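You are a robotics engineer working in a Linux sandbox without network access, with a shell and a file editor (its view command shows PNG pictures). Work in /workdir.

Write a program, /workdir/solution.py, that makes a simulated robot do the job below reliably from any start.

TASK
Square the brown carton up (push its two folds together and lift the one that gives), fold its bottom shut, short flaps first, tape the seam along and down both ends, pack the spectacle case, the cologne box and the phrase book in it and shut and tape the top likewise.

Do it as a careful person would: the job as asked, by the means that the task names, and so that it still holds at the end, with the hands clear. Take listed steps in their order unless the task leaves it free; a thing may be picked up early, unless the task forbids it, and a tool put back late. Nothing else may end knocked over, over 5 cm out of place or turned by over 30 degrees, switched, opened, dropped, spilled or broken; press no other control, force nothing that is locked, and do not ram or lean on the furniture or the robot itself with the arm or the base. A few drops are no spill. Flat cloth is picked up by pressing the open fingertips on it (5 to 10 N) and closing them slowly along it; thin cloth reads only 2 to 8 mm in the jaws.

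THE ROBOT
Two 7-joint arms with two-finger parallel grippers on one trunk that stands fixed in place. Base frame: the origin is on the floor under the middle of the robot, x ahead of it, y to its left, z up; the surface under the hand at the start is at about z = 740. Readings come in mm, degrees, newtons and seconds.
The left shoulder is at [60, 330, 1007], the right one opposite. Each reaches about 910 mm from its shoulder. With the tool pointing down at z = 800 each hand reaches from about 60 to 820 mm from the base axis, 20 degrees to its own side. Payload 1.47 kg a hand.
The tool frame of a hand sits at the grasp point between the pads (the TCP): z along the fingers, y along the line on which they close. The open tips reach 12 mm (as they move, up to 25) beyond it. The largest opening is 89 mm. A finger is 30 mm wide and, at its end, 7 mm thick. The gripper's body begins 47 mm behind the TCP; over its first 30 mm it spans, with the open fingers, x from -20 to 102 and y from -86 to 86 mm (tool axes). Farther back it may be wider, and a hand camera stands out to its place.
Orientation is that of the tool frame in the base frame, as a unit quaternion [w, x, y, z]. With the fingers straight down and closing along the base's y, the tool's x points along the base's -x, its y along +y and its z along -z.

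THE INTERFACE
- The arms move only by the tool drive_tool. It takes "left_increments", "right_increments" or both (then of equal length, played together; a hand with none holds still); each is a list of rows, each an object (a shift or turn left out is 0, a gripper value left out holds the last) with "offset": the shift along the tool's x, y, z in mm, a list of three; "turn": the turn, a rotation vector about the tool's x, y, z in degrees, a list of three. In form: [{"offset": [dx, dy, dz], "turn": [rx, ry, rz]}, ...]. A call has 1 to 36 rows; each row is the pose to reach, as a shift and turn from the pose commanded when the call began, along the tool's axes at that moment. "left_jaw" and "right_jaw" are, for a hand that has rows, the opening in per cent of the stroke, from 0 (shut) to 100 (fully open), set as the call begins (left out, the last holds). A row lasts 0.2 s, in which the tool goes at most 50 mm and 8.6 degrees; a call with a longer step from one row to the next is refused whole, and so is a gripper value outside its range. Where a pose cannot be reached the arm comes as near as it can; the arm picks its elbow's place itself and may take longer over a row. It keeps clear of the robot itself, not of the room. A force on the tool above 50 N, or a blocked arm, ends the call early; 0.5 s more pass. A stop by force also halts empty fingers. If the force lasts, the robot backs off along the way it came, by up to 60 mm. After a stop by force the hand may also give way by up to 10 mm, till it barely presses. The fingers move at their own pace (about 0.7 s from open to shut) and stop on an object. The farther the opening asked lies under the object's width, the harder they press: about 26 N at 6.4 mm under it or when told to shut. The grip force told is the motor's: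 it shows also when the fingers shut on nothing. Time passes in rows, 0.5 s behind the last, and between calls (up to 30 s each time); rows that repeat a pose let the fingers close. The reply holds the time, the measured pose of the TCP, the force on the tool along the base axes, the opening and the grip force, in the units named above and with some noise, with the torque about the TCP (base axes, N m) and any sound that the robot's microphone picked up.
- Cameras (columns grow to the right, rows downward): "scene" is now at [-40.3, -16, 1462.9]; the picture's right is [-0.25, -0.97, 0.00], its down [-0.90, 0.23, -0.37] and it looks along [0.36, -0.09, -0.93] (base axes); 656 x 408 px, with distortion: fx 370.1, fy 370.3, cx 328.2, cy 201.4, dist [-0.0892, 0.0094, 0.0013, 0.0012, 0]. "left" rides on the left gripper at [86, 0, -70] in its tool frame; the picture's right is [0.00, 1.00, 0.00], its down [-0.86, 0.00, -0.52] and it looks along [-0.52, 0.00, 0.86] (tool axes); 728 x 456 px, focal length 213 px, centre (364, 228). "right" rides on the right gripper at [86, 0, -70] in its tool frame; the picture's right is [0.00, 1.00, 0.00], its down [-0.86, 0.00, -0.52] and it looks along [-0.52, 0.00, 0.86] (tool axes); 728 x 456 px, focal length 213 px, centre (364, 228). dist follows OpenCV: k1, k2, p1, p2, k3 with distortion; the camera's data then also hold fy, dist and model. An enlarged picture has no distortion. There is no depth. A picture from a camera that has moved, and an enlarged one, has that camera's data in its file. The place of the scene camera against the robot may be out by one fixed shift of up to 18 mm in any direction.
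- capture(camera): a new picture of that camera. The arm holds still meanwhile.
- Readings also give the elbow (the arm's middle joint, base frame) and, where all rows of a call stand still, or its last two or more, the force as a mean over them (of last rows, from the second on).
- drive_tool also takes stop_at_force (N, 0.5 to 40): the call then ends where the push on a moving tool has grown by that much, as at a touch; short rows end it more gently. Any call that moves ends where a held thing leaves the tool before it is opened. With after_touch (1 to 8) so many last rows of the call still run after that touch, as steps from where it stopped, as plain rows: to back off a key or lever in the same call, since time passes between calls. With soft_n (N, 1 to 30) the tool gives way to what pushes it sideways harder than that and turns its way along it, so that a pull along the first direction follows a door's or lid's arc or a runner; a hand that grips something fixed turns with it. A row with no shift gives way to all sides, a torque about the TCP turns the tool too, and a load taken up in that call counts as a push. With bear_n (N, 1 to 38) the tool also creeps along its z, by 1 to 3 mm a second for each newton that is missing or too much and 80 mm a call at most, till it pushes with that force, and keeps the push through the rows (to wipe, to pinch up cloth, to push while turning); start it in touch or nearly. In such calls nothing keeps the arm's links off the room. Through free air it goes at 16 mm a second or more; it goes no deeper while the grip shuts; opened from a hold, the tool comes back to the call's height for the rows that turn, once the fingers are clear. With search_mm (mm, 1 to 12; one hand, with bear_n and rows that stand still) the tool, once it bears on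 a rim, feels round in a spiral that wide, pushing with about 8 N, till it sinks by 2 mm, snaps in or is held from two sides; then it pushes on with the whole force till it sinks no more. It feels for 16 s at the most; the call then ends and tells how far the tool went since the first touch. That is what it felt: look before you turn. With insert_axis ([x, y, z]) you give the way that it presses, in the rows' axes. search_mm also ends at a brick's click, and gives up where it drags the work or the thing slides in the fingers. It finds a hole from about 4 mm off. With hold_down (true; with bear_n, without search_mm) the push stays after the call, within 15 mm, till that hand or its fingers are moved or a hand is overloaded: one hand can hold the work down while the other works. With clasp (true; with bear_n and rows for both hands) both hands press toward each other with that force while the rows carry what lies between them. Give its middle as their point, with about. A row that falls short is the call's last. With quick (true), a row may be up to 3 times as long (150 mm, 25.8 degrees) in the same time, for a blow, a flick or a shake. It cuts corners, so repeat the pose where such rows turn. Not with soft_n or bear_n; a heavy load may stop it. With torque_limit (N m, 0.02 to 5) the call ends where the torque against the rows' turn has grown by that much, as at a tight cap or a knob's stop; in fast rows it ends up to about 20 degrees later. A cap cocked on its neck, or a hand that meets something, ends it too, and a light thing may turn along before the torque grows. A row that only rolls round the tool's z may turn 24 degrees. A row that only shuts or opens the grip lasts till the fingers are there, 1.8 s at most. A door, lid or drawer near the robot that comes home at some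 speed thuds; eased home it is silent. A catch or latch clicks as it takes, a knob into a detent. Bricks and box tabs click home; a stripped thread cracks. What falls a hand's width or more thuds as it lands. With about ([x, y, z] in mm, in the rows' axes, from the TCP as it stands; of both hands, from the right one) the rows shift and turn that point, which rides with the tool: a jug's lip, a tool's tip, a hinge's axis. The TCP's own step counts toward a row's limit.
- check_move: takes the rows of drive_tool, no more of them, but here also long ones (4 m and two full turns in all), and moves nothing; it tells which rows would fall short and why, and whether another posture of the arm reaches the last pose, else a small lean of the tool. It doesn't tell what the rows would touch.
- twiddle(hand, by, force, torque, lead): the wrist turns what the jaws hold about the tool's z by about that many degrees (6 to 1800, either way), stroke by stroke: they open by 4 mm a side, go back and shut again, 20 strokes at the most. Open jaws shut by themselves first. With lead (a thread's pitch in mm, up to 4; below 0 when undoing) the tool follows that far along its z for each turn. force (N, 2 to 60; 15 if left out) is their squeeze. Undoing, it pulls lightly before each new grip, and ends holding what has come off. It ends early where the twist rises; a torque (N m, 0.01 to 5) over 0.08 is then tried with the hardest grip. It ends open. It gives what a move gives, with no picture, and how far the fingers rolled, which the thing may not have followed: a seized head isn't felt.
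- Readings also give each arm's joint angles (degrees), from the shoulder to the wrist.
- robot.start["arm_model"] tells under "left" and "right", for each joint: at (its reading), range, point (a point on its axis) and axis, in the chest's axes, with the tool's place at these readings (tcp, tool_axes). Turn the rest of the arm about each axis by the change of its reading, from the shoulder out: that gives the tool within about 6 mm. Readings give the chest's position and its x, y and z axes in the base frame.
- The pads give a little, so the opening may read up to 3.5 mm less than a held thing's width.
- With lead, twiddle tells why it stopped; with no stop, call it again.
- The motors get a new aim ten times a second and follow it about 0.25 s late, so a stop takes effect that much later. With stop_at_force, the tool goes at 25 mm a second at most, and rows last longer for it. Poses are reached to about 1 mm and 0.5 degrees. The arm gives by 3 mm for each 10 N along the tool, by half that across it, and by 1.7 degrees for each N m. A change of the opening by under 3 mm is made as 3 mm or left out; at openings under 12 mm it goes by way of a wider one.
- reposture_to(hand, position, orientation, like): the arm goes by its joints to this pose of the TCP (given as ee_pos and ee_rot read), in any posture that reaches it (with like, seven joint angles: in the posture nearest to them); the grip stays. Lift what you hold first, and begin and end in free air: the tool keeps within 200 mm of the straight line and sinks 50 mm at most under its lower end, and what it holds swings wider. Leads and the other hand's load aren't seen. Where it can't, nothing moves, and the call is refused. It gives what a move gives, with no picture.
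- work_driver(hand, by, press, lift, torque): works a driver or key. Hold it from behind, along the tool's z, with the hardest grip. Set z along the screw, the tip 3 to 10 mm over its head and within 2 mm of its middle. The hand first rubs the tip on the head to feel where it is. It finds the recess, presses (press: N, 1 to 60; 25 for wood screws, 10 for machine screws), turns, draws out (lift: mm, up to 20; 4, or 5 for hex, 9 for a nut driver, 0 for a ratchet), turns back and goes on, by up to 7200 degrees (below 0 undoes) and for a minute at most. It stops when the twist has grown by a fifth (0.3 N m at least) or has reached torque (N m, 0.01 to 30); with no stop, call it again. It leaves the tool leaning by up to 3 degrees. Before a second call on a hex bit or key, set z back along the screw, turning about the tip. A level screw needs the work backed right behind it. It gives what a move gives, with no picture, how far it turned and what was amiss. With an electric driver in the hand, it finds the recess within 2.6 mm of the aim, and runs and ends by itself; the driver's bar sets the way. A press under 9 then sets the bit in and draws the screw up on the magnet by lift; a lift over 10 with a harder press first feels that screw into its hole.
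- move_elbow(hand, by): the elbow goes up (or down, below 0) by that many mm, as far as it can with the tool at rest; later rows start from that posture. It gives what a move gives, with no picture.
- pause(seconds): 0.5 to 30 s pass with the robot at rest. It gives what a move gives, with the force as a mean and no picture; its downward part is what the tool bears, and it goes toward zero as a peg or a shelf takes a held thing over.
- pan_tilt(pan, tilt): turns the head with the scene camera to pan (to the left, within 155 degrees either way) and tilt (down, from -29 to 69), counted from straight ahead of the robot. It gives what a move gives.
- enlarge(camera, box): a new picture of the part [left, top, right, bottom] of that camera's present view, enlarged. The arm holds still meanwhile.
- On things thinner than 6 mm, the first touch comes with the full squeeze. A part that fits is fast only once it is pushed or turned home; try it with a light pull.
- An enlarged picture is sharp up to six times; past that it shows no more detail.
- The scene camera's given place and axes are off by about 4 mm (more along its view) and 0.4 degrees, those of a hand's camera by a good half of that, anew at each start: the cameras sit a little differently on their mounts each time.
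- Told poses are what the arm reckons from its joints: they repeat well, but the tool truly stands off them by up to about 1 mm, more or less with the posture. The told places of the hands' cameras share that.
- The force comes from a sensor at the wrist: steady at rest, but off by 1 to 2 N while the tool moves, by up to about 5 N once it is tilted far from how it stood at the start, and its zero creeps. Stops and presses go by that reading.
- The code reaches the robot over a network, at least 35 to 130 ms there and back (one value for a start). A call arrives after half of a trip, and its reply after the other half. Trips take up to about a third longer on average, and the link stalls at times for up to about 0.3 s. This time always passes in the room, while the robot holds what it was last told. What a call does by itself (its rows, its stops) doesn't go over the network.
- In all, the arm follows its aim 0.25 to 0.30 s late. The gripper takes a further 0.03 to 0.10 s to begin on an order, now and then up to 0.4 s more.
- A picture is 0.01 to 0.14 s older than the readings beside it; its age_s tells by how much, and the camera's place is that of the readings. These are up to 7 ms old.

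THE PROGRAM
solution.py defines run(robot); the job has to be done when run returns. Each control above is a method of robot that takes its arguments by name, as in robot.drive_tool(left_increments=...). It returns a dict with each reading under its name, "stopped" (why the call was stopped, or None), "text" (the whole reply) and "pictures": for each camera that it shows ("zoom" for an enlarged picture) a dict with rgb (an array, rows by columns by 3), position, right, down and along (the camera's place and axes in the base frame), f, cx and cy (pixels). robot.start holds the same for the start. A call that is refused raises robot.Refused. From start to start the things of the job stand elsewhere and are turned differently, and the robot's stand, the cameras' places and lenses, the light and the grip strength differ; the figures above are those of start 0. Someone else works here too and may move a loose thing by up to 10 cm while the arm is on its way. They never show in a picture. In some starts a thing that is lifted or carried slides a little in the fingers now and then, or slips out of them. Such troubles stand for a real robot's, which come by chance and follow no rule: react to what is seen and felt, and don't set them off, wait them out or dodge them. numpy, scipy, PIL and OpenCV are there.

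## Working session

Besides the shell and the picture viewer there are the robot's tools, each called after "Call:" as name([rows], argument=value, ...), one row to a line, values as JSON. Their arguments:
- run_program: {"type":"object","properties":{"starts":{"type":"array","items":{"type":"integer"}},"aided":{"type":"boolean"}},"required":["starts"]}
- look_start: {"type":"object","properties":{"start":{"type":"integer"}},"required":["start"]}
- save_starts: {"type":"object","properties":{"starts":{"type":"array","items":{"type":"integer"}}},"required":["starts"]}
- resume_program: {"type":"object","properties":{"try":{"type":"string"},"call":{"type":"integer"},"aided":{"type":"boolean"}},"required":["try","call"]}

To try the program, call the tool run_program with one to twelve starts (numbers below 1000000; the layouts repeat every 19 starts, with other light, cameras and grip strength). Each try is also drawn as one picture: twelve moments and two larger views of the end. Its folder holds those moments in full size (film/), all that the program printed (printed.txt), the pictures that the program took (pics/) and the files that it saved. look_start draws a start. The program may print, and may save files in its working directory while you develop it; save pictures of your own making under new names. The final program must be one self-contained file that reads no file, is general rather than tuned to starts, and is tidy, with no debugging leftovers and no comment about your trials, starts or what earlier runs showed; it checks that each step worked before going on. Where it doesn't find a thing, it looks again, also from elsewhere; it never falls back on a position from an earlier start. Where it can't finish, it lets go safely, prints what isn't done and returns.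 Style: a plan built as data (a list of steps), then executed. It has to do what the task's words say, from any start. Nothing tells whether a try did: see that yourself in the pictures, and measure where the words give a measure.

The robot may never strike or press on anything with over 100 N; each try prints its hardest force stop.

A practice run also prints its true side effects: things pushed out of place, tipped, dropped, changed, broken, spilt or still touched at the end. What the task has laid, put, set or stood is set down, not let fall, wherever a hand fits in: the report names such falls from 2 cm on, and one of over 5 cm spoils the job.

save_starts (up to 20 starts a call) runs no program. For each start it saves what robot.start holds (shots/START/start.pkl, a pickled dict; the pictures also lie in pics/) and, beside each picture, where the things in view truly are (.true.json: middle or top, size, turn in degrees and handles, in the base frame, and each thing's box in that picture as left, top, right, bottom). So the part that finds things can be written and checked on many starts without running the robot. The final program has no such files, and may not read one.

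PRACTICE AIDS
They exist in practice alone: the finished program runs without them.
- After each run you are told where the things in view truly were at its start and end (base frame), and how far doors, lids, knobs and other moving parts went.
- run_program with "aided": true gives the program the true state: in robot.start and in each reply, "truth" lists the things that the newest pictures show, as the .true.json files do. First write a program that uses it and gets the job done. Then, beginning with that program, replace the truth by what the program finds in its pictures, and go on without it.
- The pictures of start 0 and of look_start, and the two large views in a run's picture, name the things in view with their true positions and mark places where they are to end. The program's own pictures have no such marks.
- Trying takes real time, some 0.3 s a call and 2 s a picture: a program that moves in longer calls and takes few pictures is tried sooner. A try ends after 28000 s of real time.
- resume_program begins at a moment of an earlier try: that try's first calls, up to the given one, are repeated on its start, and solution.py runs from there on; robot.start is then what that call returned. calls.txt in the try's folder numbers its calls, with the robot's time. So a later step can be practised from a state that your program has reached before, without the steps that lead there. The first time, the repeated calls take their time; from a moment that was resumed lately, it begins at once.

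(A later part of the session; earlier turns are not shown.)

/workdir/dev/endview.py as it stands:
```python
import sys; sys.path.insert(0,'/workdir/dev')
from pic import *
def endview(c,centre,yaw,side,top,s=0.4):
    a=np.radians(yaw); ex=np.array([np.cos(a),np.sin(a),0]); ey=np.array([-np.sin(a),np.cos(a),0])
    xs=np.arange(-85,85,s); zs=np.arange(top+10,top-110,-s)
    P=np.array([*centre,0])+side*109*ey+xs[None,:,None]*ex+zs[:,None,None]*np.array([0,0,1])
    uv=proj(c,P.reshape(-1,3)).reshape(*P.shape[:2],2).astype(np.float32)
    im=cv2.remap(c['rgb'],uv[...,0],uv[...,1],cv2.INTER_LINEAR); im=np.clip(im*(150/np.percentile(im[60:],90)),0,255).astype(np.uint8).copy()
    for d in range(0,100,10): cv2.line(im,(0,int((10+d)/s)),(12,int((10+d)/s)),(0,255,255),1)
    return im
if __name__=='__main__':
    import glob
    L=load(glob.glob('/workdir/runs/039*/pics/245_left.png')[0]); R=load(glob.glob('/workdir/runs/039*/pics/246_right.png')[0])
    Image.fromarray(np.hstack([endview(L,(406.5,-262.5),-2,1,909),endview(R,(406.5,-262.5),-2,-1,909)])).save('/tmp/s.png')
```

```bash
cd /workdir && cat src/6_job.py; ls dev; cat dev/build
```

```text
# ------------------------------------------------------------------ the steps

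# Where both arms work on the carton at ease.
SQUARING_PLACE, WORKPLACE, PACKING_PLACE = vec(418, -260), vec(378, -250), vec(378, -210)


def choose_site(things, room, needs, easiest, leeway):
    """Where to work: in easy reach of both arms, and with the other things off the rectangles needs(site)."""
    others = np.vstack([np.linspace(part, np.roll(part, shift, 0), 5).reshape(-1, 3)
                        for name, pose in things.items() for part in outline(name, pose) for shift in (2, 4)])

    def site_fault(site):
        x, y, _ = site.p
        clear = min(np.max(np.abs(pose.inverse().place(others))[:, :2] - half, 1).min() for pose, half in needs(site))
        off = np.abs(site.p[:2] - easiest) / leeway
        return (fault(clear, 45) + fault(room.back - x - 118, 45) + fault(x - room.front - 55, 45)
                + np.sum(off ** 4 + 0.02 * off ** 2))

    return min((on_table(x, y) for x in range(330, 461, 10) for y in range(-400, -79, 10)), key=site_fault)


class Job:
    def __init__(self, robot):
        self.hands = Hands(robot)
        self.eyes = Eyes(self.hands)
        self.room = Room(200.0, 120.0, 550.0, 120.0)
        self.things = {}
        self.carton = None

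    # -- helpers

    def enter(self, ways, openings):
        """Brings hands to the first poses of their ways, by way of the travel height."""
        self.hands.begin(ways, self.room)
        self.hands.move({hand: way[0] for hand, way in ways.items()}, 45, openings=openings)

    def park(self, *which):
        self.hands.withdraw()
        for hand in which:
            rest = Pose(vec(230, 540 * SIDE[hand], TRAVEL_HEIGHT), DOWN)
            if self.hands.aim[hand].gap(rest)[0] > 10:
                self.enter({hand: [rest]}, {})

    def home_in(self, name, guess, hover):
        """Keeps hands at hover(pose) till their cameras find the thing where they are aimed."""
        for _ in range(5):
            seen = self.eyes.spot(name, guess, list(hover(guess)))
            pose = seen or self.eyes.search({name: guess}, 250)[0][name]
            self.hands.move(hover(pose))
            distance, angle = guess.gap(pose)
            if seen and distance < 15 and angle < 6:
                return pose
            guess = pose
        raise Trouble(f'no steady sight of the {name}')

    def in_carton(self, local):
        return [self.carton @ pose for pose in local]

    def aim_at_carton(self, shape, hover):
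        self.carton = self.home_in(shape, self.carton, lambda carton: {hand: carton @ hover[hand] for hand in hover})

    def approach_carton(self, shape, local, openings, height=90):
        """Takes the hands over the first of their poses in the carton's frame, and looks."""
        hover = {hand: way[0].moved(height * Z) for hand, way in local.items()}
        self.enter({hand: self.in_carton([hover[hand]] + way) for hand, way in local.items()}, openings)
        self.aim_at_carton(shape, hover)

    def follow(self, local, step=35, **options):
        return self.hands.move({hand: self.in_carton([way] if isinstance(way, Pose) else way)
                                for hand, way in local.items()}, step, **options)

    def carry_carton(self, frames, step, **options):
        """Moves the carton's frame through poses, both hands riding with it."""
        grips = {hand: self.carton.inverse() @ self.hands.aim[hand] for hand in SIDE}
        rows = fill_in([[self.carton] + frames], step, 3)[0]
        touched = self.hands.move({hand: [frame @ grip for frame in rows] for hand, grip in grips.items()}, **options)
        self.carton = frames[-1]
        return touched

    def inward(self):
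        return {hand: -side * self.carton.R[:, 1] for hand, side in SIDE.items()}

    # -- the carton's body

    def survey(self):
        self.park(*SIDE)
        self.things, view = self.eyes.search(dict.fromkeys(['flat', 'tape gun', *ITEMS], on_table(450, -200)), 750)
        self.carton = self.things.pop('flat')
        self.room = find_room(view, self.carton, self.things)

    def slide_flat(self):
        """Slides the flat carton to where both folds and all later steps have room."""
        hands = self.hands
        goal = choose_site(self.things, self.room, lambda site: [(site, (40, 215))] + [
            (self.carton.toward(site, part), (118, 175)) for part in (0.25, 0.5, 0.75, 1)], SQUARING_PLACE, (60, 150))
        rest = {hand: fingertips(vec(0, 130 * side, 14), from_end(hand, 65), FOLD_OPENING, -FINGER_HALF_WIDTH)
                for hand, side in SIDE.items()}
        self.approach_carton('flat', {hand: [pose, self.carton.inverse() @ goal @ pose] for hand, pose in rest.items()},
                             dict.fromkeys(SIDE, FOLD_OPENING), 130)
        hands.tare(*SIDE)
        self.follow(rest, 20)
        hands.press(dict.fromkeys(SIDE, -Z), 8, 3.5)
        self.carry_carton([goal], 8)
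        hands.shift(dict.fromkeys(SIDE, 60 * Z), 15)

    def square_up(self):
        """Pushes the folds together, lifts the left one and bends the creases past square."""
        hands = self.hands

        def folds(*slopes, gap=0.0):
            knots = [np.linspace(a, b, 9)[1:] for a, b in zip(slopes, slopes[1:])]
            return {hand: [on_folds(hand, *pair, gap) for pair in (np.vstack(knots) if knots else slopes)] for hand in SIDE}

        beside = {hand: on_folds(hand, 0, 0, 9) for hand in SIDE}
        whole = folds((0, 0), (63, 63), (8, 72))
        self.approach_carton('flat', {hand: [beside[hand]] + whole[hand] for hand in SIDE},
                             dict.fromkeys(SIDE, FOLD_OPENING), 110)
        hands.tare(*SIDE)
        self.follow({hand: pose.moved(8 * Z) for hand, pose in beside.items()}, 20)
        self.follow(beside, 3)
        hands.press(self.inward(), 22, 3.3)
        self.carton = self.carton.moved(np.mean([hands.pose(hand).p - (self.carton @ beside[hand]).p for hand in SIDE], 0)
                                        @ self.carton.R[:, 1] * self.carton.R[:, 1])
        hands.shift({'left': 36 * Z + 2 * self.inward()['left']}, 2)
        self.follow(folds((13, 2), (25, 8)), 6)
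        span = np.linalg.norm(hands.pose('left').p - hands.pose('right').p)
        print('span', span)
        self.follow(folds((25, 8), (45, 45), (63, 63)), 10)
        hands.wait(15)
        self.follow(folds((63, 63), (45, 41), (8, 72)), 10)
        hands.shift({hand: -25 * way for hand, way in self.inward().items()}, 3)
        self.carton = self.carton @ Pose(52 * Y, np.eye(3))

    def roll(self, shape, before, after, easiest):
        """Clasps the end walls and gives the carton a quarter turn away from the robot."""
        hands = self.hands
        aloft, rolls = 160.0, sweep(-45, 45, 5)
        gap = 32 if shape == 'tube' else 18
        site = choose_site(self.things, self.room, lambda site: [(site, (118, 135))], easiest, (40, 65))
        to_site = self.carton.inverse() @ site
        self.approach_carton(shape, {hand: [on_end_wall(hand, before, -45, gap)]
                                     + [to_site @ on_end_wall(hand, aloft, roll) for roll in rolls[::3]]
                                     + [to_site @ on_end_wall(hand, after, 45, 18)] for hand in SIDE},
                             dict.fromkeys(SIDE, CLASP_OPENING), 130)
        hands.tare(*SIDE)
        self.follow({hand: on_end_wall(hand, before, -45, gap) for hand in SIDE}, 20)
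        self.follow({hand: on_end_wall(hand, before, -45, -2) for hand in SIDE}, 3)
        hands.press(self.inward(), 12, 2.5)
        self.carry_carton([self.carton.moved(20 * Z), site.moved((aloft - before) * Z)], 10)
        axis = Pose(before * Z, np.eye(3))
        self.carton = self.carton @ axis
        self.carry_carton([self.carton @ Pose(np.zeros(3), turn(Y, 90))], 10)
        require(all(hands.force(hand) @ way < -4 for hand, way in self.inward().items()), 'the carton slipped out')
        hands.shift(dict.fromkeys(SIDE, (after + 9 - aloft) * Z), 10)
        hands.shift(dict.fromkeys(SIDE, -20 * Z), 1.5, stop_at_force=3)
        self.carton = site
        hands.shift({hand: -20 * way for hand, way in self.inward().items()}, 4)

    # -- the flaps

    def shut_bottom(self):
        """Folds opposite flaps together; the short ones go far in, so that they stay down."""
        hands = self.hands

        def arcs(on_flap, first, last):
            return {hand: [on_flap(hand, angle) for angle in sweep(first, last, 7)] for hand in SIDE}

        short, long = arcs(on_short_bottom_flap, -22, 150), arcs(on_long_bottom_flap, -22, 86)
        across = {hand: [on_short_bottom_flap(hand, 70).moved(100 * Z), long[hand][0].moved(60 * Z), long[hand][0]]
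                  for hand in SIDE}
        self.approach_carton('upended', {hand: short[hand] + across[hand] + long[hand] for hand in SIDE},
                             dict.fromkeys(SIDE, 0))
        hands.tare(*SIDE)
        self.follow({hand: way[0] for hand, way in short.items()}, 15)
        self.follow(short)
        peek(self, 'short')
        hands.press({hand: -way for hand, way in self.inward().items()}, 9, 2)
        peek(self, 'spread')
        self.follow(arcs(on_short_bottom_flap, 150, 70))
        self.follow(across, 20)
        peek(self, 'across')
        require(not self.follow(long, stop_at_force=16), 'the long flaps are blocked')
        peek(self, 'long')
        hands.shift(dict.fromkeys(SIDE, -8 * Z), 2)
        peek(self, 'pressed')
        hands.wait(20)
        self.follow(arcs(on_long_bottom_flap, 84, 35))
        hands.shift(dict.fromkeys(SIDE, 60 * Z))

    def shut_top(self):
        """Folds the short flaps, and holds them down till a long flap lies over them."""
        hands = self.hands
        angles = {'left': [*sweep(-22, 55, 7), *np.linspace(60, 99, 7), *[99] * 7],
                  'right': [*sweep(-22, 55, 7), *[55] * 7, *np.linspace(60, 94, 7)]}
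        short = {hand: [on_short_top_flap(hand, angle) for angle in angles[hand]] for hand in SIDE}

        def long(hand, first, last):
            return [on_long_top_flap(hand, angle) for angle in sweep(first, last, 7)]

        wide = {hand: on_long_top_flap(hand, -55).moved(-20 * side * X) for hand, side in SIDE.items()}
        round_corner = [short['left'][-1].moved(vec(0, 25, 45)), short['left'][-1].moved(vec(0, 100, 70)),
                        wide['left'].moved(vec(0, 120, 50)), wide['left']]
        over_the_top = [short['right'][-1].moved(vec(5, 0, 110)), short['right'][-1].moved(vec(40, -50, 110)),
                        wide['right'].at_height(TOP_UP + 190), wide['right']]
        self.approach_carton('flared', in_turn(short, {'left': round_corner + long('left', -55, 56)},
                                               {'right': over_the_top[:2]}, {'left': long('left', 56, 90)},
                                               {'right': over_the_top[2:] + long('right', -55, 90)}),
                             {'left': 0, 'right': STROKE})
        hands.tare(*SIDE)
        self.follow({hand: way[0] for hand, way in short.items()}, 15)
        self.follow(short)
        peek(self, 'short')
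        hands.shift({'right': -8 * Z}, 3)
        hands.press({'right': -Z}, 16, 2.5)
        self.follow({'left': round_corner}, 20)
        peek(self, 'held')
        require(not self.follow({'left': long('left', -55, 56)}, stop_at_force=16), 'the near long flap is blocked')
        peek(self, 'near 62')
        self.follow({'right': over_the_top[:2]}, 15)
        peek(self, 'left alone')
        self.follow({'left': long('left', 56, 90)})
        hands.press({'left': -Z}, 14, 2.5)
        peek(self, 'near')
        self.follow({'right': over_the_top[2:]}, 25, openings={'right': 0})
        require(not self.follow({'right': long('right', -55, 86)}, stop_at_force=16), 'the far long flap is blocked')
        hands.shift({'right': -8 * Z}, 2)
        peek(self, 'far')
        hands.wait(20)
        self.follow({hand: long(hand, 84, 35) for hand in SIDE})
        hands.shift(dict.fromkeys(SIDE, 60 * Z))

    def flare_flaps(self):
        """Bends the long flaps outward, so that the gripper's knuckles fit between them."""
        ways = {hand: [inside_long_flap(hand, angle) for angle in sweep(-18, 90, 7)] for hand in SIDE}
        self.approach_carton('open', ways, dict.fromkeys(SIDE, 0))
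        self.follow({hand: way[0] for hand, way in ways.items()}, 15)
        self.follow(ways)
        self.follow({hand: way[:6:-1] for hand, way in ways.items()})
        self.hands.shift(dict.fromkeys(SIDE, 80 * Z))

    # -- the tape

    def take_gun(self):
        hands = self.hands
        if hands.holding:
            return
        over = GRIP_IN_GUN.moved(130 * Z)
        self.enter({'right': [self.things['tape gun'] @ pose for pose in (over, GRIP_IN_GUN)]}, {'right': 62})
        gun = self.things['tape gun'] = self.home_in('tape gun', self.things['tape gun'], lambda gun: {'right': gun @ over})
        hands.tare('right')
        hands.move({'right': gun @ GRIP_IN_GUN}, 15)
        hands.grip('right', 'tape gun', 22, 0)
        hands.move({'right': gun @ over}, 15)

    def put_gun_back(self):
        hands = self.hands
        self.take_gun()
        home = self.things['tape gun'] @ GRIP_IN_GUN
        hands.begin({'right': [home.moved(130 * Z), home]}, self.room)
        hands.move({'right': [home.moved(130 * Z), home.moved(10 * Z)]}, 25)
        hands.shift({'right': -20 * Z}, 1.5, stop_at_force=4)
        hands.let_go('right', 62)
        hands.shift({'right': 100 * Z}, 20)

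    def tape(self, shape, middle):
        """One strip: up the left end, along the seam, down the right end, cut on the blade."""
        hands = self.hands
        self.take_gun()
        top = middle + LONG_HINGE + HALF_BOARD
        end, seam, low = HALF_LENGTH + HALF_BOARD, top + ROLLER, top - 46
        wall = end + ROLLER
        to_left_end = [carrying_gun(-wall - 60, top + 85), carrying_gun(wall + 35, top + 85), taping(wall + 40, top, 0),
                       taping(wall + 12, low, 0)]
        off_right_end = [taping(-wall - 20, low + 10, 36), taping(-wall - 20, top, 30), to_left_end[0]]
        aside, hover = astride_seam(top + 58, 20).moved(-110 * X), astride_seam(top + 58, -55)
        ways = in_turn({'right': to_left_end[:3], 'left': [aside] * 3}, {'left': [hover, astride_seam(top, -55)]},
                       {'right': [to_left_end[3], taping(wall, seam, 0), taping(end - 30, seam, 0)]},
                       {'left': [hover, aside]}, {'right': [taping(20, seam, 33), taping(-80, seam, 55)]},
                       {'left': [astride_seam(top + 50, 62), astride_seam(top, 62)]},
                       {'right': [taping(-wall, seam, 55), taping(-wall, low, 55)] + off_right_end})
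        self.enter({hand: self.in_carton(way) for hand, way in ways.items()}, {'left': STROKE})
        self.follow({'right': to_left_end[1:3]}, 25)
        self.aim_at_carton(shape, {'left': aside, 'right': to_left_end[2]})
        self.follow({'left': hover})
        hands.tare(*SIDE)
        self.follow({'left': astride_seam(top + 2, -55)}, 6)
        hands.press({'left': -Z}, 18, 3.5)

        along = self.carton.R[:, 1]
        hands.heard.clear()
        self.follow({'right': to_left_end[2:] + [taping(wall, low, 0)]}, 15)
        hands.press({'right': -along}, 8, 0.8)
        hands.shift({'right': (top - 12 - low) * Z}, 4)
        peek(self, ('wall 1', ''.join(h[0] for h in hands.heard)))
        hands.shift({'right': (12 + ROLLER - 2) * Z}, 3)
        peek(self, ('up', len(hands.heard)))
        self.follow({'right': taping(end - 14, seam - 2, 0)}, 3)
        peek(self, ('in', len(hands.heard)))
        hands.press({'right': -Z}, 10, 3.5)
        peek(self, ('pressed', len(hands.heard)))
        hands.shift({'right': -16 * along}, 4)
        peek(self, ('corner', len(hands.heard)))
        sunk = (self.carton.inverse() @ hands.aim['right']).p[2] - taping(0, seam, 0, -10 * Z).p[2]
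        print('sunk', sunk)
        seam += sunk
        self.follow({'left': astride_seam(top + 40, -55)}, 10)
        self.follow({'left': aside})
        self.follow({'right': [taping(place, seam, np.interp(place, [-20, 80], [55, 0]), -9 * Z)
                               for place in sweep(76, -80, 6)]}, 12)
        peek(self, ('seam', ''.join(h[0] for h in hands.heard)))
        self.follow({'left': [astride_seam(top + 50, 62), astride_seam(top + 15, 62)]})
        self.follow({'left': astride_seam(top + 1, 62)}, 4)
        hands.press({'left': -Z}, 16, 3.5)
        self.follow({'right': [taping(-wall, seam, 55, -9 * Z), taping(-wall - 10, top + 4, 55), taping(-wall - 10, top - 8, 55)]}, 4)
        peek(self, ('corner 2', ''.join(h[0] for h in hands.heard)))
        hands.press({'right': along}, 8, 0.8, 45)
        hands.shift({'right': (low - top + 8) * Z}, 4)
        peek(self, ('wall 2', ''.join(h[0] for h in hands.heard)))
        self.follow({'right': [taping(-wall, low, lean, 4 * Y) for lean in sweep(55, 36, 2)]})
        peek(self, ('cut', ''.join(h[0] for h in hands.heard)))
        self.follow({'right': off_right_end}, 15)
        self.follow({'left': astride_seam(top + 40, 62)}, 10)
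        self.follow({'left': aside})

    # -- packing

    def pack(self, name):
        hands, item = self.hands, ITEMS[name]
        _, width, height = item.size
        camera = -math.copysign(1, item.hand_at)
        grip = fingertips(vec(camera * (item.hand_at - item.seat[0]), 0, height - item.depth), DOWN, width)
        seated = Pose(vec(0, *item.seat), turn(Z, 90 * camera)) @ grip
        above = seated.at_height(235)

        def way(hand, thing):
            in_reach, at = hands.arms[hand].in_reach, thing @ grip
            return [in_reach(at.moved(110 * Z - 45 * at.R[:, 0])), at.moved(45 * Z), at, at.moved(45 * Z),
                    in_reach(at.at_height(TABLE + 235)), self.carton @ above, self.carton @ seated]

        hands.withdraw()
        hand, thing = min(((hand, self.things[name] @ Pose(np.zeros(3), turn(Z, yaw))) for hand in SIDE for yaw in (0, 180)),
                          key=lambda choice: hands.fault_of(choice[0], way(*choice), self.room))
        self.park(OTHER[hand])
        self.enter({hand: way(hand, thing)}, {hand: width + 18})
        thing = self.things[name] = self.home_in(name, thing, lambda thing: {hand: way(hand, thing)[0]})
        hands.tare(hand)
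        hands.move({hand: way(hand, thing)[1:3]}, 15)
        hands.grip(hand, name, width, width - 7)
        hands.move({hand: way(hand, thing)[3:6]}, 22)
        self.aim_at_carton('flared', {hand: above})
        self.follow({hand: seated.moved(16 * Z)}, 15)
        self.follow({hand: seated.moved(-8 * Z)}, 1.5, stop_at_force=4)
        print('seated at', (self.carton.inverse() @ hands.pose(hand)).p - seated.p)
        hands.let_go(hand, width + 7)
        self.follow({hand: above}, 15)

    def finish(self):
        self.park(*SIDE)


PLAN = [
    ('find the things', Job.survey),
    ('slide the flat carton clear', Job.slide_flat),
    ('square the carton up', Job.square_up),
    ('stand it bottom up', Job.roll, 'tube', LYING, BOTTOM_UP, WORKPLACE),
    ('fold the bottom shut', Job.shut_bottom),
    ('take the tape gun', Job.take_gun),
    ('tape the bottom', Job.tape, 'bottom folded', BOTTOM_UP),
    ('put the tape gun back', Job.put_gun_back),
    ('lay it on its side', Job.roll, 'bottom taped', BOTTOM_UP, LYING, WORKPLACE),
    ('stand it top up', Job.roll, 'on its side', LYING, TOP_UP, PACKING_PLACE),
    ('spread the top flaps', Job.flare_flaps),
    *[(f'pack the {name}', Job.pack, name) for name in ITEMS],
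    ('fold the top shut', Job.shut_top),
    ('take the tape gun', Job.take_gun),
    ('tape the top', Job.tape, 'top folded', TOP_UP),
    ('put the tape gun back', Job.put_gun_back),
    ('take the hands clear', Job.finish),
]


def run(robot):
    job = Job(robot)
    for number, (title, step, *arguments) in enumerate(PLAN):
        for attempt in range(3):
            try:
                if attempt:
                    job.hands.ease_off()
                step(job, *arguments)
                break
            except Trouble as trouble:
                print(f'Could not {title}: {trouble}.')
        else:
            print('Not done: ' + '; '.join(entry[0] for entry in PLAN[number:]) + '.')
            return
aik.py
base.py
build
devbase.py
do
dry.py
e1.py
e10.py
e11.py
e12.py
e13.py
e14.py
e15.py
e16.py
e2.py
e3.py
e4.py
e5.py
e6.py
e7.py
e8.py
e9.py
ed.py
ends.py
endview.py
gunlib.py
hooks.py
kin.py
lay.py
layouts.pkl
layouts.py
m
offline.py
pic.py
r
sq_exp.py
survey_test.py
t_dry.py
topview.py
truth_eyes.py
x_ends.py
#!/usr/bin/env python3
"""build [final] [truth] [v|vv] [from=RUN:STEP] [to=STEP] [extra=file]"""
import sys,glob,json,pickle,os
os.chdir('/workdir'); A=dict((a.split('=')+[1])[:2] for a in sys.argv[1:])
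parts=sorted(glob.glob('src/*.py'))
s=''.join(open(p).read() for p in parts)
if 'truth' in A: s+=open('dev/truth_eyes.py').read()
if 'final' not in A:
    s+=open('dev/hooks.py').read()
    if 'v' in A or 'vv' in A: s+='VERBOSE = %d\n'%(2 if 'vv' in A else 1)
    if 'quiet' in A: s+='PEEK = 0\n'
    first,state,model=0,None,None
    if 'from' in A:
        run,first=map(int,A['from'].split(':')); d=glob.glob(f"runs/{run:03d}_start{A.get('s','*')}")[0]; state=json.load(open(f'{d}/state{first}.json'))
        st=pickle.load(open('shots/%d/start.pkl'%(int(d.split('start')[1])%19),'rb')); model={k:st[k] for k in('arm_model','chest position','chest axes')}
        print('resume',os.path.basename(d),state['n'])
    s+=f"resume({first}, {int(A.get('to',99))}, {state!r}, {model!r})\n"
    if 'extra' in A: s+=open(A['extra']).read()
open('solution.py','w').write(s); compile(s,'solution.py','exec')
```

```bash
cd /workdir && cat dev/hooks.py dev/m dev/r dev/pic.py dev/ends.py dev/x_ends.py; ls runs | tail -20; ls runs/049_start22 runs/049_start22/film runs/049_start22/pics | head -120
```

```text
# ======================= dev hooks
import os, builtins, json, time, traceback, pickle
_log = open('log.txt', 'w'); np.set_printoptions(precision=1, suppress=True, linewidth=170)
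def print(*a): builtins.print(*a, file=_log, flush=True)
_call = Hands.call; _truth = open('truth.jsonl', 'w'); Hands.n = 0; VERBOSE = False; PEEK = 1
def _state(t):
    t = {x['name'].replace('brown carton ', ''): x for x in t}; g = lambda n: str(int(t[n]['now'])) if n in t else '?'; W = ('left', 'right', 'front', 'back')
    c = t.get('brown carton')
    return f"wall {g('left wall')} {g('right wall')} B " + ' '.join(g(w + ' bottom flap') for w in W) + ' T ' + ' '.join(g(w + ' top flap') for w in W) + (f" {[int(v) for v in c['centre']]} {c['yaw']:.0f} {c['tilt']}" if c else '')
def _logged(self, name, **k):
    try: r = _call(self, name, **k)
    except Trouble as t: print(f'   {Hands.n} REFUSED', str(t)[:200]); raise
    Hands.n += 1
    if name == 'capture': _caps[k['camera']] += 1; _T.update({t['name'].replace('brown carton ', ''): t for t in r.get('truth') or []})
    for l in r['text'].split('\n'):
        key = l.split(':')[0]
        if not (key.startswith(('left_', 'right_', 'chest', 'head p', 'time', 'taken', 'stops so far', 'hardest press')) or 'joints allow' in key or 'cy of its own' in l or 'as was asked' in l or l in ('heard: rip', 'heard: snap') or 'tool changed' in l or l == 'every row is in reach') and l.strip(): print(f'   {Hands.n} >>', l[:170])
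    if r.get('truth') and name in ('capture', 'enlarge'): _truth.write(json.dumps({'n': Hands.n, 'time': r.get('time'), 'truth': r['truth']}) + '\n'); _truth.flush()
    if name == 'reposture_to': print(f"   {Hands.n} {k['hand'][0]} q", np.array(r[k['hand'] + '_joint angles']).astype(int), *(['like', np.array(k['like']).astype(int)] if np.abs(np.array(r[k['hand'] + '_joint angles']) - k['like']).max() > 10 else []), f'fault {Arm.last:.2f}')
    if VERBOSE and name == 'drive_tool':
        for h in SIDE:
            if h + '_increments' in k: print(f'   {Hands.n} {h[0]}', self.pose(h).p, 'F', self.force(h), 'w', self.opening(h), *([self.joints(h).astype(int)] if VERBOSE > 1 else []))
    return r
Hands.call = _logged
_plan = Hands.rank_postures
def _plan2(self, *a):
    r = _plan(self, *a); Arm.last = r[1].min(); return r
Hands.rank_postures = _plan2
_look = Eyes.look; _find = find; _T = {}; _looks = open('looks.jsonl', 'w'); _caps = dict.fromkeys(('left', 'right', 'scene'), 0)
def _look2(self, cams):
    _T.clear(); v = _look(self, cams); Eyes.last = {'shots': [[c, _caps[c]] for c in cams], 'holding': self.hands.holding, 'n': Hands.n, 'reply': {k: v for k, v in self.hands.reply.items() if k.endswith(('angles', 'width', 'ee_pos', 'ee_rot'))}}; return v
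Eyes.look = _look2
def _true(name, pose):
    t = _T; g = lambda n: np.array(t[n]['centre'])
    if name in ITEMS or name == 'tape gun':
        n = 'red tape gun' if name == 'tape gun' else name
        if n not in t: return None
        return (g(n) - pose.place(vec(-141.5, 50.2, 0) if name == 'tape gun' else 0 * Y))[:2], (t[n]['yaw'] - pose.yaw + 45) % 90 - 45
    if 'brown carton' not in t: return None
    dy = t['brown carton']['yaw'] + 90 - pose.yaw
    if name == 'flat': return (g('brown carton') - pose.place(70 * Y))[:2], dy
    for a, b in (('left wall', 'right wall'), ('brown carton', 'back wall')):
        if a in t and b in t: return ((g(a) + g(b)) / 2 - pose.p)[:2], dy
def find(name, views, guess, reach):
    s = _find(name, views, guess, reach); e = _true(name, s.pose); cams = ''.join(c[0] for c, _ in Eyes.last['shots'])
    print(f'   see {name} [{cams}] at', s.pose.p[:2], f'{s.pose.yaw:.1f} bend {s.bend:.0f} misfit {s.misfit:.2f} moved {guess.gap(s.pose)[0]:.0f}', *(['err', -e[0], f'{-e[1]:.1f}'] if e else []))
    _looks.write(json.dumps({**Eyes.last, 'shape': name, 'guess': [*guess.p[:2], guess.yaw], 'reach': reach, 'true': e and [*(s.pose.p[:2] + e[0]), s.pose.yaw + e[1]]}) + '\n'); _looks.flush()
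    return s
def _inhand(job):
    for hand, load in job.hands.holding.items():
        t = [t for t in job.hands.call('capture', camera=hand).get('truth') or [] if t['name'].endswith(load.name)]
        if t:
            o = job.hands.pose(hand).inverse().place(np.array(t[0]['centre'])); first = _held.setdefault(load, o)
            if np.linalg.norm(o - first) > 4: print('   SLID', load.name, o - first); _held[load] = o
_held = {}
def peek(job, tag=''):
    if PEEK == 0 and tag != '' and tag[0] != 'cut': return
    _inhand(job)
    r = job.hands.call('capture', camera='scene')
    if r.get('truth'): print('   peek', tag, _state(r['truth']), *(['FL', job.hands.force('left'), 'FR', job.hands.force('right')] if tag != '' else []))
def _save(job, i):
    json.dump({'n': Hands.n, 'holding': job.hands.holding, 'things': {n: [*p.p[:2], p.yaw] for n, p in job.things.items()}, 'room': list(map(float, job.room)), **{k: [*getattr(job, k).p[:2], getattr(job, k).yaw] for k in ('carton',) if getattr(job, k) is not None}}, open(f'state{i}.json', 'w'))
def _wrap(i, title, step):
    def f(job, *a):
        print(f'== {i} {title} call {Hands.n} t {job.hands.reply["time"]:.0f}')
        if not os.path.exists(f'state{i}.json'): _save(job, i)
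        try: step(job, *a)
        except Trouble: print('   at', [f'{f.name}:{f.lineno}' for f in traceback.extract_tb(__import__('sys').exc_info()[2])][1:]); raise
        finally: peek(job)
        _save(job, i + 1)
        if i == 0: print('   room', np.array(job.room))
    return f
PLAN = [(t, _wrap(i, t, s), *a) for i, (t, s, *a) in enumerate(PLAN)]
def resume(first, last, state, model):
    global PLAN
    PLAN = PLAN[first:last]; init = Job.__init__
    def f(self, robot):
        robot.start = {**robot.start, **model} if state else robot.start
        if 'left_ee_pos' not in robot.start: robot.start = {**robot.start, **robot.pause(seconds=.5)}
        init(self, robot)
        if state:
            Hands.n = state['n']; self.things = {n: on_table(*v) for n, v in state['things'].items()}; self.room = Room(*state['room']); self.hands.holding = {h: Load(*v) for h, v in state.get('holding', {}).items()}
            for k in ('carton',): setattr(self, k, on_table(*state[k]))
    Job.__init__ = f
#!/usr/bin/env python3
"""m FIRST [LAST] : short summary of runs (only the unusual lines)"""
import sys,glob,re
a=int(sys.argv[1]); b=int(sys.argv[2]) if len(sys.argv)>2 else 9999
for d in sorted(glob.glob('/workdir/runs/*'),key=lambda d:(int(d.split('/')[-1].split('_')[0]),d)):
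    n=int(d.split('/')[-1].split('_')[0])
    if not a<=n<=b: continue
    try: L=open(d+'/log.txt').read().split('\n')
    except FileNotFoundError: print(d,'no log'); continue
    print('#####',d.split('/')[-1]); step=''
    for l in L:
        s=l.strip()
        if l.startswith('=='): step=l.split()[1]; continue
        m=re.search(r' fault (-?[\d.]+)$',l)
        if m:
            if float(m[1])>1.3: print(f' [{step}]',s[:120])
        elif s.startswith('see '):
            mis=float(re.search(r'misfit ([\d.]+)',s)[1]); mv=int(re.search(r'moved (\d+)',s)[1]); e=re.search(r'err \[(.*)\] (\S+)',s)
            big=e and (max(abs(float(v)) for v in e[1].split())>(25 if '[s]' in s else 6) or abs(float(e[2]))>(6 if '[s]' in s else 3))
            if mis>.2 or big or (mv>35 and step!='0'): print(f' [{step}]',s[:140])
        elif s.startswith('peek'):
            if "'cut'" in l: print(f' [{step}]',s[:40])
        elif 'held thing left' in l and 'left hand' in l or 'heard: rip' in l or s.startswith(('width','sunk','Not done','room','end pic','span','seated')): pass
        elif s: print(f' [{step}]',s[:170])
    print('  last:',[l for l in L if 'peek' in l][-1].strip()[:100] if any('peek' in l for l in L) else '', '| step',step)
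#!/bin/bash
# r [cols w sel...] : log + sheet of newest run
cd /workdir; d=$(ls -d runs/* | tail -1); n=$(basename $d | cut -d_ -f1); date +%T; echo $d
f=$(find $d -name log.txt | head -1); cat $f | cut -c1-220
rm -f /tmp/s.png; [ $# -gt 0 ] && python3 2>/dev/null dev/pic.py $((10#$n)) "$@" >/dev/null
true
import json, numpy as np, cv2
from PIL import Image
def load(path):
    d=json.load(open(path[:-4]+'.json')); d={k:(np.array(v) if isinstance(v,list) else v) for k,v in d.items()}
    d['rgb']=np.array(Image.open(path).convert('RGB')); return d
def ray(c,uv):
    uv=np.atleast_2d(np.asarray(uv,float)); fy=c.get('fy',c['f'])
    if 'dist' in c and c['dist'] is not None:
        K=np.array([[c['f'],0,c['cx']],[0,fy,c['cy']],[0,0,1.]])
        xy=cv2.undistortPoints(uv[:,None,:],K,np.asarray(c['dist'],float))[:,0]
    else: xy=(uv-[c['cx'],c['cy']])/[c['f'],fy]
    return xy[:,:1]*c['right']+xy[:,1:]*c['down']+c['along']
def onz(c,uv,z):
    d=ray(c,uv); return c['position']+d*((z-c['position'][2])/d[:,2:])
def proj(c,P):
    Q=np.atleast_2d(P)-c['position']; z=Q@c['along']; x=Q@c['right']/z; y=Q@c['down']/z
    if 'dist' in c and c['dist'] is not None:
        k1,k2,p1,p2,k3=c['dist']; r2=x*x+y*y; g=1+k1*r2+k2*r2*r2+k3*r2**3
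        x,y=x*g+2*p1*x*y+p2*(r2+2*x*x), y*g+p1*(r2+2*y*y)+2*p2*x*y
    return np.c_[x*c['f']+c['cx'],y*c.get('fy',c['f'])+c['cy']]
def tri(obs):
    A=np.zeros((3,3)); b=np.zeros(3)
    for c,uv in obs:
        d=ray(c,uv)[0]; d/=np.linalg.norm(d); M=np.eye(3)-np.outer(d,d); A+=M; b+=M@c['position']
    return np.linalg.solve(A,b)
def sheet(paths,out,cols=3,w=600):
    ims=[]
    for p in paths:
        im=np.array(Image.open(p).convert('RGB')); im=cv2.resize(im,(w,int(w*456/728)),interpolation=cv2.INTER_AREA)
        cv2.putText(im,p.split('/')[-1][:-4],(4,14),0,0.5,(255,255,0),1); ims.append(im)
    while len(ims)%cols: ims.append(ims[0]*0)
    Image.fromarray(np.vstack([np.hstack(ims[i:i+cols]) for i in range(0,len(ims),cols)])).save(out)
if __name__=='__main__':
    import sys,glob
    run=sys.argv[1]; run=glob.glob(f'/workdir/runs/{int(run):03d}_*')[0]
    cols=int(sys.argv[2]); w=int(sys.argv[3])
    ps=sorted(glob.glob(run+'/pics/*.png'))
    sel=sys.argv[4:]
    def ok(p):
        n=p.split('/')[-1]; k=int(n.split('_')[0])
        if not sel: return k>0
        kinds=[s for s in sel if s.isalpha()]; rs=[s for s in sel if not s.isalpha()]
        if kinds and not any(s in n for s in kinds): return False
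        if not rs: return k>0
        return any((int(s.split('-')[0])<=k<=int(s.split('-')[-1])) for s in rs)
    ps=[p for p in ps if ok(p)]; print(len(ps),[p.split('/')[-1][:-4] for p in ps])
    sheet(ps,'/tmp/s.png',cols,w)
import sys,glob,json; sys.path.insert(0,'/workdir/dev')
from endview import *
d=sorted(glob.glob('/workdir/runs/*'))[-1] if len(sys.argv)<2 else glob.glob(f'/workdir/runs/{int(sys.argv[1]):03d}_*')[0]
t={x['name'].replace('brown carton ',''):x for l in open(d+'/truth.jsonl') for x in json.loads(l)['truth']}
c=(np.array(t['left wall']['centre'])+t['right wall']['centre'])/2; yaw=t['brown carton']['yaw']+90
L=load(sorted(glob.glob(d+'/pics/*_left.png'))[-1]); R=load(sorted(glob.glob(d+'/pics/*_right.png'))[-1])
a=np.hstack([endview(L,c[:2],yaw,1,c[2]+50),endview(R,c[:2],yaw,-1,c[2]+50)]); b=cv2.resize(np.hstack([L['rgb'],R['rgb']]),(a.shape[1],a.shape[1]*456//1456))
Image.fromarray(np.vstack([a,b])).save('/tmp/s.png')
def _ends(job):
    hov = {h: fingertips(vec(0, 215 * s, 130), leaning(h, 5), STROKE) for h, s in SIDE.items()}
    job.enter({h: [job.carton @ p] for h, p in hov.items()}, dict.fromkeys(SIDE, STROKE))
    for h in SIDE: job.hands.call('capture', camera=h); print('end pic', h, Hands.n)
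PLAN = PLAN + [('look at ends', _ends)]
043_start21
043_start22
043_start25
043_start30
043_start32
044_start20
044_start22
044_start24
044_start30
045_start22
046_start21
046_start22
046_start24
046_start30
047_start22
048_start22
049_start22
049_start23
049_start24
049_start30
runs/049_start22:
calls.txt
film
film.png
log.txt
looks.jsonl
pics
printed.txt
solution.py
state0.json
state1.json
state2.json
state3.json
state4.json
state5.json
state6.json
truth.jsonl

runs/049_start22/film:
00_0s.png
01_14s.png
02_49s.png
03_74s.png
04_118s.png
05_147s.png
06_188s.png
07_218s.png
08_282s.png
09_298s.png
10_342s.png
11_344s.png

runs/049_start22/pics:
000_left.json
000_left.png
000_right.json
000_right.png
000_scene.json
000_scene.png
013_scene.json
013_scene.png
014_scene.json
014_scene.png
021_left.json
021_left.png
022_right.json
022_right.png
037_scene.json
037_scene.png
046_left.json
046_left.png
047_right.json
047_right.png
069_scene.json
069_scene.png
078_left.json
078_left.png
079_right.json
079_right.png
094_scene.json
094_scene.png
102_left.json
102_left.png
103_right.json
103_right.png
110_scene.json
110_scene.png
116_scene.json
116_scene.png
119_scene.json
119_scene.png
121_scene.json
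121_scene.png
123_scene.json
123_scene.png
128_scene.json
128_scene.png
134_right.json
134_right.png
141_right.json
141_right.png
142_scene.json
142_scene.png
151_left.json
151_left.png
152_right.json
152_right.png
174_right.json
174_right.png
175_scene.json
175_scene.png
177_right.json
177_right.png
178_scene.json
178_scene.png
180_right.json
180_right.png
181_scene.json
181_scene.png
189_right.json
189_right.png
190_scene.json
190_scene.png
192_right.json
192_right.png
193_scene.json
193_scene.png
198_right.json
198_right.png
199_scene.json
199_scene.png
207_right.json
207_right.png
208_scene.json
208_scene.png
216_left.json
216_left.png
217_right.json
217_right.png
220_scene.json
```

```bash
cd /workdir && cut -c1-230 runs/049_start22/log.txt | tail -90
```

```text
== 0 find the things call 0 t 0
   2 l q [-31 -39 -11 123  -7  95 -41] fault 0.12
   6 r q [-60 -38   5 123   3  95 -55] fault 0.19
   see spectacle case [s] at [363.9 186.2] -34.9 bend 5 misfit 0.05 moved 396 err [-0.1  1.2] -0.9
   see tape gun [s] at [ 601.8 -559.8] 15.3 bend -0 misfit 0.03 moved 391 err [ 7.1 -9.7] 0.3
   see cologne box [s] at [511.6  61.1] -6.0 bend -0 misfit 0.02 moved 268 err [5.6 1.1] 2.0
   see flat [s] at [ 365.5 -231.3] -11.2 bend -0 misfit 0.03 moved 90 err [ 0.1 -4.7] 0.8
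   see phrase book [s] at [615.1 164.5] -63.1 bend 8 misfit 0.02 moved 400 err [-2.9 -1.5] 3.9
   peek  wall ? ? B ? ? ? ? T ? ? ? ? [379, -158, 742] -102 0
   room [251.5 275.2 677.5 181. ]
== 1 slide the flat carton clear call 12 t 13
   13 l q [ 33 -10   1 106  24  74 -70] fault 0.11
   14 r q [ -49  -24    5  115   23  103 -120] fault 0.13
   see flat [lr] at [ 367.5 -229.6] -11.5 bend 1 misfit 0.02 moved 3
   peek  wall 2 ? B 0 ? 0 0 T 0 ? 0 0
== 2 square the carton up call 31 t 41
   33 l q [ 34   5   9  84   0  90 133] fault 0.16
   34 r q [-36 -18  14 108   4  89  67] fault 0.14
   see flat [lr] at [ 408.  -216.3] 0.2 bend 0 misfit 0.03 moved 13 err [-4.2  2.7] 1.2
span 378.14622832972964
   peek  wall 75 75 B 0 0 0 0 T 0 0 0 0 [411, -148, 742] -90 0
== 3 stand it bottom up call 55 t 105
   57 l q [105 -60 -48 143 -80  40  -9] fault 0.38
   58 r q [  27  -62  -53  135    6   64 -125] like [ 52 -95 -52 133 -32  73 -91] fault 0.49
   see tube [lr] at [ 412.8 -168.3] -0.0 bend 3 misfit 0.03 moved 7 err [ 1.8 -2.3] -0.0
   peek  wall 89 89 B 0 0 0 0 T 0 0 ? 0 [309, -250, 859] -90 90
== 4 fold the bottom shut call 75 t 147
   77 l q [ 68 -12 -24 106   7  73 133] fault 0.20
   78 r q [ -8 -19 -17 109   9  97  65] fault 0.23
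   see upended [lr] at [ 377.2 -248. ] 1.1 bend 3 misfit 0.05 moved 3 err [-3.8  3. ] 1.1
   peek short wall 90 90 B 150 141 0 0 T 0 0 0 0 [310, -255, 859] -90 90 FL [ 0.3 -2.5  3.6] FR [-0.2  1.1  3.1]
   peek spread wall 88 88 B 162 163 0 0 T 0 0 0 0 [308, -247, 860] -90 90 FL [-0.5 -7.8 -0.1] FR [ 0.3  8.  -0.1]
   peek across wall 87 87 B 96 94 0 0 T 0 0 0 0 [309, -245, 859] -91 90 FL [-0.2  0.  -0.1] FR [ 0.2 -0.3 -0.3]
   peek long wall 87 87 B 96 94 82 79 T 0 0 1 0 [297, -243, 859] -94 90 FL [-3.1  0.1  4.1] FR [3.6 2.1 5.5]
   peek pressed wall 87 87 B 96 94 89 90 T 0 0 0 0 [298, -243, 859] -94 90 FL [-2.1 -0.1  4.2] FR [1.1 2.6 6.4]
   peek  wall 87 87 B 96 94 53 53 T 0 0 1 0 [297, -242, 859] -94 90
== 5 take the tape gun call 105 t 218
   107 r q [-25 -29 -23 129  32  59 -75] fault 0.68
   see tape gun [r] at [ 593.5 -550. ] 16.1 bend 6 misfit 0.03 moved 13 err [-1.4 -1.9] 1.1
   peek  wall 87 87 B 96 94 53 53 T ? 0 1 0 [297, -242, 859] -94 90
== 6 tape the bottom call 118 t 235
   120 r q [-22 -20   0  97   0 103 -22] fault 0.24
   121 l q [ 44 -54  17 159   3  16  12] fault 0.29
   see bottom folded [lr] at [ 371.6 -251.6] -4.5 bend 2 misfit 0.06 moved 7 err [ 2.6 -1.1] -0.5
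   146 >> heard: rip, rip
   peek ('wall 1', 'rrr') wall 87 ? B 96 94 90 90 T ? ? 1 ? [297, -245, 859] -94 90 FL [-0.6 -1.9 14.2] FR [ 0.1  6.  -0.9]
   peek ('up', 4) wall ? ? B 96 94 90 90 T ? ? 1 ? [297, -245, 859] -94 90 FL [ 0.1 -1.6 14.6] FR [0.4 4.  2.6]
   peek ('in', 4) wall ? ? B 96 94 90 90 T ? ? 1 ? [297, -245, 859] -94 90 FL [ 0.1 -1.4 14.5] FR [0.6 6.5 5.1]
   peek ('pressed', 4) wall ? ? B 96 94 90 90 T ? ? 1 ? [297, -245, 859] -94 90 FL [ 0.3 -1.6 14.5] FR [-0.1  7.2  9.5]
   SLID tape gun [-1.5 -5.6 -2.6]
   peek ('corner', 4) wall ? ? B 96 94 90 90 T ? ? 1 ? [297, -245, 859] -94 90 FL [ 0.1 -1.5 14.4] FR [ 0.4  7.7 10.1]
sunk -6.315503731777312
   SLID tape gun [1.8 5.5 4.3]
   peek ('seam', 'rrrr') wall 87 87 B 96 94 90 90 T 0 ? 1 ? [281, -451, 859] -89 90 FL [-0.3 -0.3 -0.1] FR [-0.7  0.1  0.2]
   at ['tape:1143', 'press:357', 'require:28']
   peek  wall 87 87 B 96 94 90 90 T 0 ? 1 ? [281, -451, 859] -89 90
Could not tape the bottom: nothing pushes back where the carton should be.
== 6 tape the bottom call 181 t 322
   183 r q [-25 -23   2  99   1 105 -19] fault 0.23
   184 l q [ 46 -54  15 160  14  15  -1] fault 0.19
   see bottom folded [lr] at [ 355.8 -452.3] 3.6 bend 41 misfit 1.00 moved 201 err [2.8 0.7] 2.6
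   see bottom folded [s] at [ 345.7 -312.7] 19.4 bend 18 misfit 0.21 moved 66 err [ -7.3 140.3] 18.4
   193 >> left hand out of reach, approached as far as the arm can: row 2 (row 2: the arm would meet the other arm; short by 20.0 mm and 4.0 degrees)
   at ['tape:1113', 'aim_at_carton:890', 'home_in:879', 'move:340', 'play:309', 'require:28']
   peek  wall 87 ? B 96 94 90 90 T 0 ? 1 ? [281, -451, 859] -89 90
Could not tape the bottom: a pose is out of reach.
== 6 tape the bottom call 195 t 342
   196 >> left hand out of reach, approached as far as the arm can: row 1 (row 1: the arm would meet the other arm; short by 22.0 mm and 0.0 degrees)
   at ['tape:1111', 'enter:864', 'begin:418', 'withdraw:373', 'move:340', 'play:309', 'require:28']
   peek  wall 87 ? B 96 94 90 90 T 0 ? 1 ? [281, -451, 859] -89 90
Could not tape the bottom: a pose is out of reach.
Not done: tape the bottom; put the tape gun back; lay it on its side; stand it top up; spread the top flaps; pack the spectacle case; pack the cologne box; pack the phrase book; fold the top shut; take the tape gun; tape the top; 
```

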